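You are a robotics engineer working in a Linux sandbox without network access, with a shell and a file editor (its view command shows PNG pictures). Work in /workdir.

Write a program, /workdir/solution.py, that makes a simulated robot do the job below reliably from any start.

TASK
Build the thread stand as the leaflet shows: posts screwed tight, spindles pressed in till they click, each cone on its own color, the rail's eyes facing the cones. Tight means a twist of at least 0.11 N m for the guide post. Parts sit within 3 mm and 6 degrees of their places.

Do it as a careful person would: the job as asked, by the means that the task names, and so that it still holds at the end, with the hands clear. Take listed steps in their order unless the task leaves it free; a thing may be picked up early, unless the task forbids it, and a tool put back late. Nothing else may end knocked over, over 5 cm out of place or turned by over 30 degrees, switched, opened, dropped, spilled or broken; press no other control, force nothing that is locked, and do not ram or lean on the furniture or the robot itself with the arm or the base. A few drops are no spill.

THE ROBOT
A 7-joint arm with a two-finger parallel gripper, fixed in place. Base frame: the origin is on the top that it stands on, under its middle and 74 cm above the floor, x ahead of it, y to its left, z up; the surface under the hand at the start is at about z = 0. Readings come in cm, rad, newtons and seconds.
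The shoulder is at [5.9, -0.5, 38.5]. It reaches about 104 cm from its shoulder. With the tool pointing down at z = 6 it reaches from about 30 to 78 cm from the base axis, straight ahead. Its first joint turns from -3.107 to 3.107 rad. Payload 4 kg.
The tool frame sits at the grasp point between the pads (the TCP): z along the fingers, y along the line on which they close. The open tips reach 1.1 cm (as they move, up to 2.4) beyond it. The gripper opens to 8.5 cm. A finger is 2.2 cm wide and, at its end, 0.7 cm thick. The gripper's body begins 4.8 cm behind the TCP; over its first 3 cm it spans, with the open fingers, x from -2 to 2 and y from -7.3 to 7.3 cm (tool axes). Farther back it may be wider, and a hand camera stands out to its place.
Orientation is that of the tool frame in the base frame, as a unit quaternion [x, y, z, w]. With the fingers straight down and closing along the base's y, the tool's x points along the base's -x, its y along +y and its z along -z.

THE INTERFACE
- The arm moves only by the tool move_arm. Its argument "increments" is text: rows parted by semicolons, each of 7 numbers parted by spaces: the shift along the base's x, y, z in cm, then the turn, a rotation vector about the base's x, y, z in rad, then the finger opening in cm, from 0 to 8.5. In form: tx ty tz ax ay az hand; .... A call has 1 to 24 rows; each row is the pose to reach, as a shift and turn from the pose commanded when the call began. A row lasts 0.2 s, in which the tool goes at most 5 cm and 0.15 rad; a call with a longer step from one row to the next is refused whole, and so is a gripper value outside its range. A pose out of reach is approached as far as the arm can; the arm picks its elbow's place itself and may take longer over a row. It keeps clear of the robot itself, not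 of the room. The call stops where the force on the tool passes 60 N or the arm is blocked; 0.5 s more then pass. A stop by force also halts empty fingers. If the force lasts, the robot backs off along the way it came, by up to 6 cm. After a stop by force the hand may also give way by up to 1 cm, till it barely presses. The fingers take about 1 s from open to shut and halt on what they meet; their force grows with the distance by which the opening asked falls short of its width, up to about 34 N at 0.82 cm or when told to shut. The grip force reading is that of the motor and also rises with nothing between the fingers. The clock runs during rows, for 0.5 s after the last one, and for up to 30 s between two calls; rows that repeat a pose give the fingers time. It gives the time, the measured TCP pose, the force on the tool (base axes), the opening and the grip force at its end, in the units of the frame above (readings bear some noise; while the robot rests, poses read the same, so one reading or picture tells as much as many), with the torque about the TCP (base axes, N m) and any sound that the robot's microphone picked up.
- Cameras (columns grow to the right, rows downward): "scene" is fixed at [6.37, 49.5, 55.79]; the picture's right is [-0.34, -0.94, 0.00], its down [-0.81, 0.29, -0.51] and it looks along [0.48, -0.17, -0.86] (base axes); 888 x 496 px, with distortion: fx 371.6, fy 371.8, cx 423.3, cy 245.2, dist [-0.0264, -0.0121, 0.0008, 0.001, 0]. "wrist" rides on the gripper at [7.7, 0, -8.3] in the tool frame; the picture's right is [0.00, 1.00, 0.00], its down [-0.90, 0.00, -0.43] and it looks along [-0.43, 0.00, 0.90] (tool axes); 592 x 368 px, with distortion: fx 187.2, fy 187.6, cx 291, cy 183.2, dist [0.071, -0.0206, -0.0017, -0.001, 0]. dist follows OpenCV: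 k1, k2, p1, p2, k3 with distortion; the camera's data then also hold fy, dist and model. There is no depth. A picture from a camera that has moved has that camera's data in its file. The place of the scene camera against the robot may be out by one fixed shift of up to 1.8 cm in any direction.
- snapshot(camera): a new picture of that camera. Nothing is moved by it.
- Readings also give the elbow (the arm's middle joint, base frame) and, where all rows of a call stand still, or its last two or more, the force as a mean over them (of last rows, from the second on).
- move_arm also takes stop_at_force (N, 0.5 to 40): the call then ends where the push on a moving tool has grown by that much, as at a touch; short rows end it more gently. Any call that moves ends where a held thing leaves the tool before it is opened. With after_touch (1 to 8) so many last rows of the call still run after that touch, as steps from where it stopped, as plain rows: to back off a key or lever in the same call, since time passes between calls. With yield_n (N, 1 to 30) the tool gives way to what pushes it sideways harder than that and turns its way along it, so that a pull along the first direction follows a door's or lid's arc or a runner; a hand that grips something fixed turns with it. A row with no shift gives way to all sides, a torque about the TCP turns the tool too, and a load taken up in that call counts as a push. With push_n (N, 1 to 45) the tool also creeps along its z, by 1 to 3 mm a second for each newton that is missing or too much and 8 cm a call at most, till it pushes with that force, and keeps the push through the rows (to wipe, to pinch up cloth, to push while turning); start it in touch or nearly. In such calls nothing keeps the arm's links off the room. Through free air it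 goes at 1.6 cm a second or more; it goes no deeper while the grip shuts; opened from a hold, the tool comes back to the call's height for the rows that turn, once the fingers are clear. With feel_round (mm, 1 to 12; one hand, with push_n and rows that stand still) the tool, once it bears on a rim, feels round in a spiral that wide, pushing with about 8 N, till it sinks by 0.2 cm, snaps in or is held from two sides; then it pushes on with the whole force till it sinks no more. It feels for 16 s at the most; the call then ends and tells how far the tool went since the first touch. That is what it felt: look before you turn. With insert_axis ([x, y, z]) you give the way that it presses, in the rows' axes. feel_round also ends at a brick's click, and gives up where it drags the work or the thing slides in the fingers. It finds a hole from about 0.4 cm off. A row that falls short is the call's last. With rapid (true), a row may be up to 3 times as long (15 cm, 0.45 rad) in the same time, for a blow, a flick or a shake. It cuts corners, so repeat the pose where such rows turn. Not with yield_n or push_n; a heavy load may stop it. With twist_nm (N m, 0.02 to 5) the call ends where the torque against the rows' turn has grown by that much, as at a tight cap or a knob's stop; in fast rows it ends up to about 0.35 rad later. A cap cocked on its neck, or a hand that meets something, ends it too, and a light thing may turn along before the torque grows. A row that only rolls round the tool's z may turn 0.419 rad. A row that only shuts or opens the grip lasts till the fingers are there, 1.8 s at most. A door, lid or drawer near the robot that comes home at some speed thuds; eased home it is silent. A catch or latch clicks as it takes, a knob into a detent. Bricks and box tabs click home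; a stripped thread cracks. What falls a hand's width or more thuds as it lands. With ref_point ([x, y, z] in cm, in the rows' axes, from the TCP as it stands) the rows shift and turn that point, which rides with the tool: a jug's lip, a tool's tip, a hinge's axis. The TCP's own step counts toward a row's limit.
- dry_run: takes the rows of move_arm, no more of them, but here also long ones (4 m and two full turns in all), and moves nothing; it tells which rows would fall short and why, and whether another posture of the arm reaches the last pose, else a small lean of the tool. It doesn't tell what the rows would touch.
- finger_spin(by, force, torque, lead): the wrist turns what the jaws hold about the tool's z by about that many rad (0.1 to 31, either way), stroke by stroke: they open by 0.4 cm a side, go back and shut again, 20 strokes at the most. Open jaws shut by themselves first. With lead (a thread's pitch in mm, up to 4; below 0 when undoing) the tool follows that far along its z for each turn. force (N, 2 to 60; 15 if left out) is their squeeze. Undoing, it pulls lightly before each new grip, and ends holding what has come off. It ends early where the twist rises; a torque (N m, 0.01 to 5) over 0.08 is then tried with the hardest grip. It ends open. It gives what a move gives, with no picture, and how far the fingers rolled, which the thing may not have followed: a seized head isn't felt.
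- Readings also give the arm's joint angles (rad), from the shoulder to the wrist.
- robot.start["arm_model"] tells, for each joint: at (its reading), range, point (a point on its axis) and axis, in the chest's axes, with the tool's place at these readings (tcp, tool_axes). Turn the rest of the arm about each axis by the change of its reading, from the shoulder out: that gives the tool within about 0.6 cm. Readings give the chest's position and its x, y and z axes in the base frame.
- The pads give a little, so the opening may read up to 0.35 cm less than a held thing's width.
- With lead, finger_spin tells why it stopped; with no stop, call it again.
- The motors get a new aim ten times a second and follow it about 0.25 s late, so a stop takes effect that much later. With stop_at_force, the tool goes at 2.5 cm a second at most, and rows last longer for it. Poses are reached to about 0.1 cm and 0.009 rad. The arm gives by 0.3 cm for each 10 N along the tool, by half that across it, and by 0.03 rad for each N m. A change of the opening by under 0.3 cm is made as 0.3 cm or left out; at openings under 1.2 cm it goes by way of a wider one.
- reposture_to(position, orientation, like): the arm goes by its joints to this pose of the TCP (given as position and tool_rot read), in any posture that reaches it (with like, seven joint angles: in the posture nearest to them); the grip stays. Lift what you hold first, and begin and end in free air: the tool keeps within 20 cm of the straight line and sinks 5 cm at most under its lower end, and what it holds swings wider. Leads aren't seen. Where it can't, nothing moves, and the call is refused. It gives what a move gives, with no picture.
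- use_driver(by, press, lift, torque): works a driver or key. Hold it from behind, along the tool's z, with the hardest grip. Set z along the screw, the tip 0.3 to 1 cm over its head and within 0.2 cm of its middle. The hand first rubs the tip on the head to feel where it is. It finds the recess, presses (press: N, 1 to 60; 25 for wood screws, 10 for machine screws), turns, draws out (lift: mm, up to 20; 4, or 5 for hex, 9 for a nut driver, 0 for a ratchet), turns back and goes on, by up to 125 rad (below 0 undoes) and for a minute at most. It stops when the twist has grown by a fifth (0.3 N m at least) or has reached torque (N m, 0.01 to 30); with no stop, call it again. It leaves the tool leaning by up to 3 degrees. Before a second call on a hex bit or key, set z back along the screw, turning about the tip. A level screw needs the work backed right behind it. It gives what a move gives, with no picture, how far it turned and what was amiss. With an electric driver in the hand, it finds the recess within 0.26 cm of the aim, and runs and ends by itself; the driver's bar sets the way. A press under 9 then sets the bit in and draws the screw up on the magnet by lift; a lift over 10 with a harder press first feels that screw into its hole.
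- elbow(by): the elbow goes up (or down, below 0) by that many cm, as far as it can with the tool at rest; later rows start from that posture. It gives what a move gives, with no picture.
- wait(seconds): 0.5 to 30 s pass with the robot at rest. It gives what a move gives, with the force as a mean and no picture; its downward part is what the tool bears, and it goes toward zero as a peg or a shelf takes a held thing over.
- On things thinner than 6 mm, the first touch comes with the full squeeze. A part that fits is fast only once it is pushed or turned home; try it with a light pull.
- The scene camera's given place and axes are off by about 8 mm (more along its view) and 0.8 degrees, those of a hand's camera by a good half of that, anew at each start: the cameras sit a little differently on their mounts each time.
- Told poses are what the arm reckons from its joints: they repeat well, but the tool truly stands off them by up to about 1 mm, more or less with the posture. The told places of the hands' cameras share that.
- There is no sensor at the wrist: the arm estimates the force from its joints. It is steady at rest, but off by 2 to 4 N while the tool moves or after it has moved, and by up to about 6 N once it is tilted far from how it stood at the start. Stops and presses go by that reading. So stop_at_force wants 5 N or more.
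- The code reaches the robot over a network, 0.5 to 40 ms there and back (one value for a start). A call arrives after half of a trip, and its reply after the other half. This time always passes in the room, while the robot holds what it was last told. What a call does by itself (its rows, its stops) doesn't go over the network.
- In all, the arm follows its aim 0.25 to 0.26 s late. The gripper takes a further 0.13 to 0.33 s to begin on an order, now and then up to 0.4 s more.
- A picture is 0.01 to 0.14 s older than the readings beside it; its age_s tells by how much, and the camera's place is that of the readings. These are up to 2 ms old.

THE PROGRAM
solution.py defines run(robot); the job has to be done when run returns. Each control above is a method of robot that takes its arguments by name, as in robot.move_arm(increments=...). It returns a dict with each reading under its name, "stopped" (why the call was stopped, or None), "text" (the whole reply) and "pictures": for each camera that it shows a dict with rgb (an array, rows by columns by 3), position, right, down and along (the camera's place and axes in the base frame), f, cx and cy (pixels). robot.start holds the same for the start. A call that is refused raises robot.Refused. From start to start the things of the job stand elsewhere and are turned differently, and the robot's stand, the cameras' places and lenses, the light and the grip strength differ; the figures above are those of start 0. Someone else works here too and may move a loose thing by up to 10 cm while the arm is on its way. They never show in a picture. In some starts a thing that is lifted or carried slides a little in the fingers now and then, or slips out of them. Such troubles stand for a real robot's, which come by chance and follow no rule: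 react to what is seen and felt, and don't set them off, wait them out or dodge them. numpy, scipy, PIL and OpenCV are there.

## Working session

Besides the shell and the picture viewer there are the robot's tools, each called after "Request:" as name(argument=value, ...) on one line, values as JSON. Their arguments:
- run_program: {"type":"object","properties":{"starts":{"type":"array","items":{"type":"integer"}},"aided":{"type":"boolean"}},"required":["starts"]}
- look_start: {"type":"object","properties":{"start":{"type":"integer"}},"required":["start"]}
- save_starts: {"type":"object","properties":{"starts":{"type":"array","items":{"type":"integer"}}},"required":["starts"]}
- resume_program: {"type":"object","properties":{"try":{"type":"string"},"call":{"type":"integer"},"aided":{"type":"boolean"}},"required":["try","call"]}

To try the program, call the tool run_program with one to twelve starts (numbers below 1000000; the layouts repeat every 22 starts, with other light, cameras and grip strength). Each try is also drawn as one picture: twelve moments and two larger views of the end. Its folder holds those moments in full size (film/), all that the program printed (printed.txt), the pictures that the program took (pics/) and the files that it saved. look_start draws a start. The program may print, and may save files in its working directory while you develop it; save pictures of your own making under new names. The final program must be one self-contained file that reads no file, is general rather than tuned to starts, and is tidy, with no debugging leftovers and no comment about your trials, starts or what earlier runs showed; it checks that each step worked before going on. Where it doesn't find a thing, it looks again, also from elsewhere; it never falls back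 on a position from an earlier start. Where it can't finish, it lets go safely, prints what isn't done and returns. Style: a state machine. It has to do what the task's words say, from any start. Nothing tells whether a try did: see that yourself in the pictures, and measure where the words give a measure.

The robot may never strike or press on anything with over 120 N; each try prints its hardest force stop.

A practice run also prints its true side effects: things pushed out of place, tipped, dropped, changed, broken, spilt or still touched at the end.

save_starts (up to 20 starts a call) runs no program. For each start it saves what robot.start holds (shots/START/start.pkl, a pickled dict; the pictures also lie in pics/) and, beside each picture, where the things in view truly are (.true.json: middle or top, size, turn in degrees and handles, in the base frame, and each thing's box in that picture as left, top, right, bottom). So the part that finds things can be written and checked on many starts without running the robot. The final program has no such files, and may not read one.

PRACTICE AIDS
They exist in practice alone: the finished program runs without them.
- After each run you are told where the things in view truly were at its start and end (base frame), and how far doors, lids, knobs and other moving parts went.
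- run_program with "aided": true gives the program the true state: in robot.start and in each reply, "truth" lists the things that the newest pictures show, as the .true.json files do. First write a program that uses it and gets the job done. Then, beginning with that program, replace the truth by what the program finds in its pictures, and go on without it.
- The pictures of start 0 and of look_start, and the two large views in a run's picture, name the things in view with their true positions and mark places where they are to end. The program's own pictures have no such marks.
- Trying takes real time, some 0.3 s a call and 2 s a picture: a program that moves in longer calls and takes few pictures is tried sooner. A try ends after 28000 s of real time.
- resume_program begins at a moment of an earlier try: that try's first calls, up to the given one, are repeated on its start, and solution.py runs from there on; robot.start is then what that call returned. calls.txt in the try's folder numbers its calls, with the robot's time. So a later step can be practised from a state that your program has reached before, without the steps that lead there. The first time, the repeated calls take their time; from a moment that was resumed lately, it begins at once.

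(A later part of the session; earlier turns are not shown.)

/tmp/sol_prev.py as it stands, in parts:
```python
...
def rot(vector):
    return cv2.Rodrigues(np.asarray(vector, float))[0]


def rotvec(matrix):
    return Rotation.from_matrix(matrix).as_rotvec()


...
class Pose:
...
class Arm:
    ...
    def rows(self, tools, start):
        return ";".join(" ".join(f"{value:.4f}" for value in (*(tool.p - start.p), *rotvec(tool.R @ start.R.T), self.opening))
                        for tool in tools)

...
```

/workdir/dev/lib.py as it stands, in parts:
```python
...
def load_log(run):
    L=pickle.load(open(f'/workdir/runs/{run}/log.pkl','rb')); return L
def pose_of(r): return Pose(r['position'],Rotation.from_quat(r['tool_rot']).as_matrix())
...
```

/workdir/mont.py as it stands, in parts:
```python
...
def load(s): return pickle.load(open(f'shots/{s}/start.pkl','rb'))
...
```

View /workdir/v/a.png

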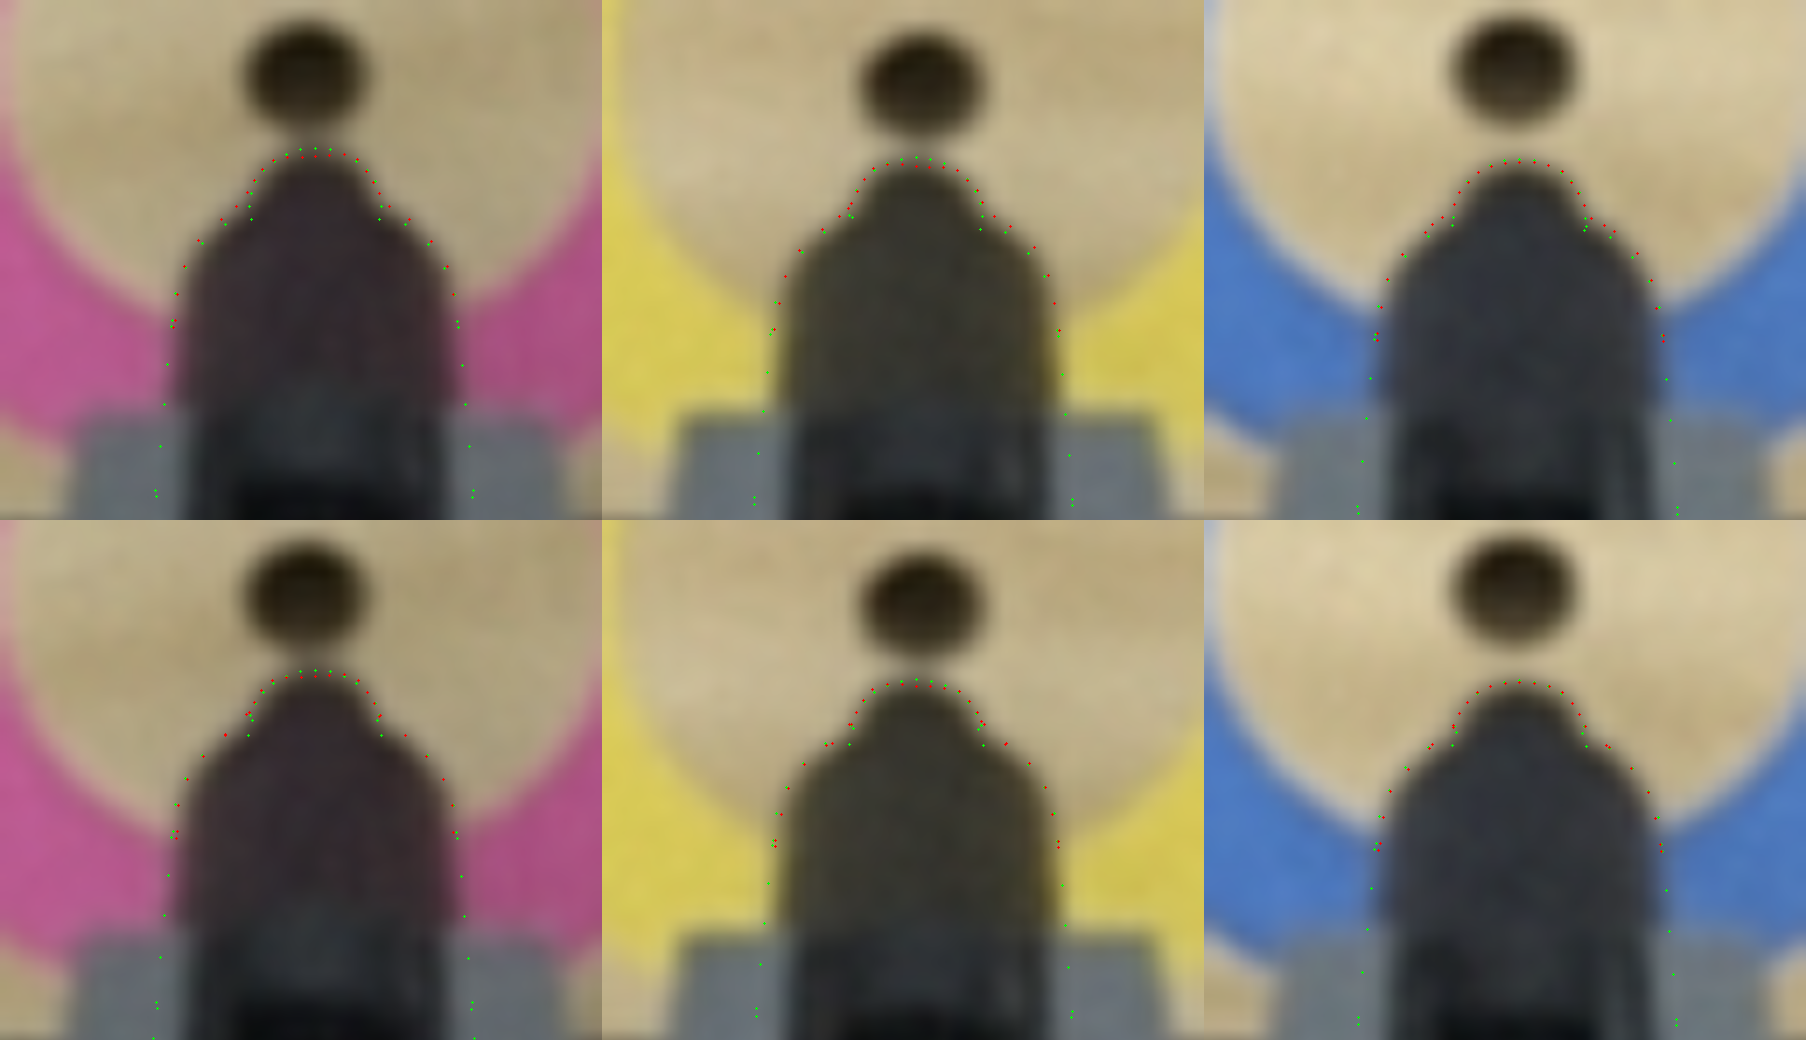

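```bash
cd /workdir; grep -n "finger_spin" runs/008_start5/solution.py runs/009_start5/solution.py runs/011_start5/solution.py | cut -c1-220; ls shots | tr '\n' ' '; python3 - <<'EOF'
import pickle
L=pickle.load(open('runs/015_start8/log.pkl','rb'))
for n in (63,87,116,165,226): print(n, L[n][2]['text'][:900].replace('\n',' | '),'\n')
EOF
cat dev/g1.py | head -20; cat dev/d0.py
```

```text
runs/008_start5/solution.py:48:        r=robot.finger_spin(by=15,lead=1.0,torque=0.16); a.say('spin',r); print([ (t['centre'],t['yaw']) for t in r.get('truth',[]) if 'post' in t['name']])
runs/009_start5/solution.py:52:        r=robot.finger_spin(by=3,lead=1.0,torque=tq); a.say(f'spin {tq}',r); tr()
runs/011_start5/solution.py:56:        r=robot.finger_spin(by=31,lead=1.0,torque=0.22); a.say('spin',r)
0 1 10 11 12 13 14 15 16 17 18 19 2 20 21 22 23 24 25 26 27 28 29 3 30 31 32 33 34 35 36 37 38 39 4 5 6 7 8 9 63 time_s: 214.9 | position: [39.21, 32.54, 16.82] | tool_rot: [0.858, -0.514, -0.003, -0.002] | contact_force: [0.5, -0.5, -1.1] | mean force: [0.62, -0.44, -1.02] | wrist_torque: [-0.11, 0.08, 0.1] | grip_width: 2.65 | grip_force: 0.0 | joint angles: [0.984, 0.677, 0.328, 1.777, -0.316, 0.738, -1.567] | elbow: [21.1, 21.8, 71.2] | chest position: [-0.0, 0.0, 38.47] | chest axes: [[1.0, 0.0, 0.0], [0.0, 1.0, 0.0], [0.0, 0.0, 1.0]] | fingers rolled: 8.5 | strokes: 5 | stopped: the twist at the wrist rose to the torque asked for 

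87 time_s: 260.6 | position: [24.67, 46.66, 17.84] | tool_rot: [0.967, 0.255, 0.021, -0.012] | contact_force: [0.6, 1.4, 8.0] | mean force: [0.12, -0.13, 6.64] | wrist_torque: [0.01, -0.17, 0.1] | grip_width: 1.76 | grip_force: 41.0 | joint angles: [1.164, 0.691, -0.054, 1.667, 0.079, 0.745, -0.747] | elbow: [17.1, 24.39, 70.93] | joints allow a turn about the tool's z of: [3.142, -4.538] | the tool went since the first touch: [-0.13, -0.24, -0.05] | chest position: [-0.0, 0.0, 38.47] | chest axes: [[1.0, 0.0, 0.0001], [0.0, 1.0, 0.0001], [-0.0001, -0.0001, 1.0]] 

116 time_s: 329.0 | position: [24.29, 46.65, 17.02] | tool_rot: [0.965, 0.252, 0.074, -0.02] | contact_force: [-0.6, -0.2, -0.2] | mean force: [0.68, -1.14, 6.62] | wrist_torque: [0.03, 0.11, 0.18] | grip_width: 1.76 | grip_force: 41.1 | joint angles: [1.276, 0.668, 0.028, 1.766, 0.152, 0.599, -0.864] | elbow: [14.12, 24.8, 71.5] | joints allow a turn about the tool's z of: [3.142, -4.712] | the tool went since the first touch: [-0.08, -0.21, -0.83] | chest position: [-0.0, 0.0, 38.47] | chest axes: [[1.0, 0.0, 0.0], [0.0, 1.0, 0.0], [0.0, 0.0, 1.0]] | stopped in row 2: it sank and bears again, or is held from two sides; the commanded pose is now the measured one 

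165 time_s: 513.9 | position: [41.23, 38.84, 8.73] | tool_rot: [0.965, 0.259, 0.023, -0.016] | contact_force: [0.1, 0.4, 1.5] | mean force: [-0.08, -0.97, 6.51] | wrist_torque: [-0.35, 0.13, 0.06] | grip_width: 1.01 | grip_force: 41.1 | joint angles: [0.808, 0.883, -0.037, 1.641, 0.049, 0.564, -0.346] | elbow: [28.79, 23.11, 65.21] | joints allow a turn about the tool's z of: [3.665, -4.189] | the tool went since the first touch: [-0.26, -0.35, 0.02] | chest position: [-0.0, 0.0, 38.47] | chest axes: [[1.0, 0.0, 0.0], [0.0, 1.0, 0.0], [0.0, 0.0, 1.0]] | stopped in row 2: it sank and bears again, or is held from two sides; the commanded pose is now the measured one 

226 time_s: 587.9 | position: [29.45, 50.31, 8.48] | tool_rot: [0.924, 0.383, -0.001, 0.001] | contact_force: [0.3, 0.9, 0.5] | mean force: [-0.98, -1.25, 5.92] | wrist_torque: [-0.09, 0.11, 0.17] | grip_width: 1.01 | grip_force: 40.8 | joint angles: [1.075, 0.965, -0.103, 1.44, 0.124, 0.747, -0.438] | elbow: [22.89, 30.11, 62.5] | joints allow a turn about the tool's z of: [3.491, -4.189] | the tool went since the first touch: [-0.12, -0.05, -1.25] | chest position: [-0.0, 0.0, 38.47] | chest axes: [[1.0, 0.0, 0.0], [0.0, 1.0, 0.0], [0.0, 0.0, 1.0]] | heard: snap | stopped in row 2: it sank and bears again, or is held from two sides; the commanded pose is now the measured one 

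from m0 import *
import pickle
x=pickle.load(open('cal5.pkl','rb'))
vs={f.split('/')[-1][:3]:V(f) for f in sorted(glob.glob('../runs/005_start5/pics/*wrist.png'))}
for v in vs.values(): v.set(x[:6])
ims=[side(vs['028'],[61.0,15.6],0,19,4),side(vs['028'],[54.7,22.0],0,12,4),side(vs['020'],[54.7,22.0],0,12,4),side(vs['009'],[19.2,48.0],0,12,7),side(vs['009'],[44.6,70.8],0,7,6)]
save('../v/a.png',ims,.7)
R=Rot.from_rotvec([0,0,x[8]]).as_matrix()
def grid(im,s):
    im[::s]*=.7; im[:,::s]*=.7; return im
c=np.array([x[6],x[7],0])
ims=[grid(ortho(vs[k],c+R@[px,py,0],x[8],z,w,w,40),40) for k,px,py,z,w in (('007',-10,7,3.72,4),('017',-10,7,3.72,4),('020',-10,7,3.72,4),('012',10,7,3.72,4),('014',10,7,3.72,4),('005',10,7,3.72,4),('005',16,0,3.72,8),('034',16,0,4.5,8))]
save('../v/b.png',ims)
ims=[grid(ortho(vs[k],[51.8,54.2],np.radians(135),2.6,26,6,40),40) for k in ('012','034')]
save('../v/c.png',[np.vstack(ims)])
a,b=cv2.imread('../v/b.png'),cv2.imread('../v/c.png'); w=max(a.shape[1],b.shape[1])
cv2.imwrite('../v/b.png',np.vstack([np.pad(i,((0,0),(0,w-i.shape[1]),(0,0))) for i in (a,b)]))
import pickle,glob,numpy as np,cv2
DS={int(f.split('start')[1].split('/')[0]):pickle.load(open(f,'rb')) for f in glob.glob('/workdir/runs/014_start*/data.pkl')}
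```

```bash
cd /workdir; cat > /tmp/a7.py <<'EOF'
exec(open('/workdir/dev/lib.py').read())
L=load_log('015_start8')
print([ (np.round(r,2)) for r in L[0][2]['arm_model']['range']])
last=L[0][2]; rows=[]; cmd=pose_of(last)
for n,(name,kw,r) in enumerate(L[1:],1):
    if name in('move_arm','finger_spin'):
        a,b=pose_of(last),pose_of(r)
        if name=='move_arm' and not r['stopped']:
            inc=np.array([float(x) for x in kw['increments'].split(';')[-1].split()])
            cmd=Pose(cmd.p+inc[:3],rot(inc[3:6])@cmd.R)
            if abs(r['contact_force'][2])<4 and abs(last['contact_force'][2])<4:
                rows.append(np.r_[np.linalg.norm(inc[:3]),np.linalg.norm(inc[3:6]),b.p-a.p-inc[:3],rotvec(b.R@a.R.T@rot(inc[3:6]).T),n,b.p-cmd.p,rotvec(b.R@cmd.R.T)])
        else: cmd=b
        last=r
R=np.array(rows)
for lo,hi in ((0,.001),(.001,.1),(.1,.3),(.3,3),(3,100)):
    m=(R[:,0]>=lo)&(R[:,0]<hi); print(lo,hi,m.sum(),'pos rms',np.sqrt((R[m,2:5]**2).mean(0)),'rot rms',np.sqrt((R[m,5:8]**2).mean(0))*1000)
for r in R[(R[:,8]>145)&(R[:,8]<225)]: print(int(r[8]),r[:2],r[9:12],(r[12:]*1000).round(1))
EOF
OMP_NUM_THREADS=1 python3 /tmp/a7.py
```

```text
[array([-3.05,  3.05]), array([-2.2,  2.2]), array([-3.05,  3.05]), array([0.03, 2.53]), array([-3.05,  3.05]), array([-2.04,  2.04]), array([-3.05,  3.05])]
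0 0.001 128 pos rms [0.025 0.025 0.032] rot rms [1.112 1.702 1.745]
0.001 0.1 54 pos rms [0.05  0.043 0.046] rot rms [0.786 1.331 0.671]
0.1 0.3 69 pos rms [0.034 0.036 0.149] rot rms [1.023 1.001 0.743]
0.3 3 56 pos rms [0.039 0.046 0.048] rot rms [1.775 2.736 1.729]
3 100 248 pos rms [0.042 0.044 0.166] rot rms [2.647 2.836 2.52 ]
146 [6.5 0. ] [ 0.005 -0.024 -0.04 ] [0. 0. 0.]
147 [0. 0.] [ 0.015 -0.014 -0.03 ] [0. 0. 0.]
149 [34.641  0.123] [-0.013 -0.035 -0.024] [-0.9  1.  -1.2]
151 [3.06  0.002] [ 0.013  0.01  -0.074] [-1.8  2.  -2.4]
152 [4.65  0.002] [0.034 0.039 0.016] [-2.7  3.  -3.6]
153 [0.392 0.   ] [ 0.034 -0.042  0.017] [-2.7  3.  -3.6]
154 [0.081 0.   ] [ 0.004 -0.003 -0.023] [-2.7  3.  -3.6]
155 [0.063 0.   ] [-0.026  0.027 -0.073] [-2.7  3.  -3.6]
156 [0.065 0.   ] [-0.056  0.036 -0.023] [-0.7  3.3 -3.6]
157 [0. 0.] [-0.026 -0.044 -0.003] [-0.7  3.3 -3.6]
158 [3. 0.] [-0.026 -0.024 -0.023] [-2.7  3.  -3.6]
160 [14.675  0.263] [-0.003 -0.032  0.031] [-0.8 -2.6 -0.9]
162 [1.393 0.   ] [-0.002 -0.004 -0.01 ] [-0.8 -2.6 -0.9]
164 [0.1 0. ] [-0.02  0.11  0.02] [0. 0. 0.]
174 [6.5 0. ] [-0.038 -0.053  0.007] [-1.4 -2.5 -0.1]
175 [0. 0.] [-0.018 -0.043 -0.013] [-1.4 -2.5 -0.1]
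177 [15.577  0.269] [-0.033 -0.06  -0.044] [ 2.9 -1.7 -1.1]
179 [3.004 0.005] [-0.05  -0.032 -0.08 ] [ 5.7  0.5 -0.1]
180 [4.663 0.004] [-0.015 -0.059 -0.067] [-1.1 -0.7  1. ]
181 [0.316 0.   ] [-0.06  -0.026 -0.084] [-1.1 -0.7  1. ]
182 [0.058 0.   ] [-0.005  0.018 -0.021] [-1.1 -0.7  1. ]
183 [0.094 0.   ] [-0.06   0.031 -0.078] [-1.1 -0.7  1. ]
184 [0.08 0.  ] [ 0.015 -0.046  0.005] [-1.1 -0.7 -1.2]
185 [0. 0.] [ 0.015 -0.036  0.005] [-1.1 -0.7 -1.2]
186 [3. 0.] [-0.065 -0.016 -0.035] [-1.1 -0.7 -1.2]
188 [23.617  0.525] [-0.057  0.044 -0.081] [ 5.3 -1.4 -0.7]
190 [1.351 0.   ] [-0.026  0.013 -0.063] [ 6.1 -3.3 -0.8]
191 [0.053 0.   ] [ 0.017 -0.002 -0.004] [ 6.1 -3.3 -0.8]
192 [0.074 0.   ] [-0.03  -0.038 -0.056] [ 6.1 -3.3 -0.8]
193 [0.079 0.   ] [0.023 0.036 0.012] [ 6.1 -3.3 -0.8]
195 [0.1 0. ] [0.01 0.02 0.03] [0. 0. 0.]
204 [6.5 0. ] [-0.03   0.     0.022] [ 4.1 -4.8  0. ]
205 [0. 0.] [-0.02   0.01   0.032] [ 4.1 -4.8  0. ]
207 [24.453  0.524] [ 0.036 -0.021 -0.095] [-1.9  0.8 -1.2]
209 [2.91  0.008] [-0.011  0.08  -0.036] [-4.  -0.3 -2.1]
210 [4.761 0.002] [-0.046 -0.044 -0.017] [ 1.9 -0.2 -1. ]
211 [0.344 0.   ] [ 0.027  0.024 -0.007] [ 1.9 -0.2 -1. ]
212 [0.1 0. ] [-0.009 -0.029 -0.008] [ 2.1 -2.2 -1. ]
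213 [0.064 0.   ] [0.054 0.059 0.031] [ 2.1 -2.2 -1. ]
214 [0.115 0.   ] [ 0.008  0.007 -0.05 ] [ 1.9 -0.2 -1. ]
215 [0. 0.] [ 0.008  0.017 -0.04 ] [ 2.1 -2.2 -1. ]
216 [3.5 0. ] [ 0.008 -0.033  0.05 ] [ 2.1 -2.2 -1. ]
218 [32.274  0.523] [-0.039  0.005  0.004] [ 1.  -4.8  2.1]
220 [1.4 0. ] [ 0.013 -0.02  -0.006] [ 1.  -4.8  2.1]
221 [0.059 0.   ] [ 0.055 -0.035  0.013] [ 1.  -4.8  2.1]
222 [0.048 0.   ] [-0.043  0.03   0.032] [ 1.  -4.8  2.1]
223 [0.119 0.   ] [ 0.029 -0.034  0.021] [ 1.  -4.8  2.1]
```

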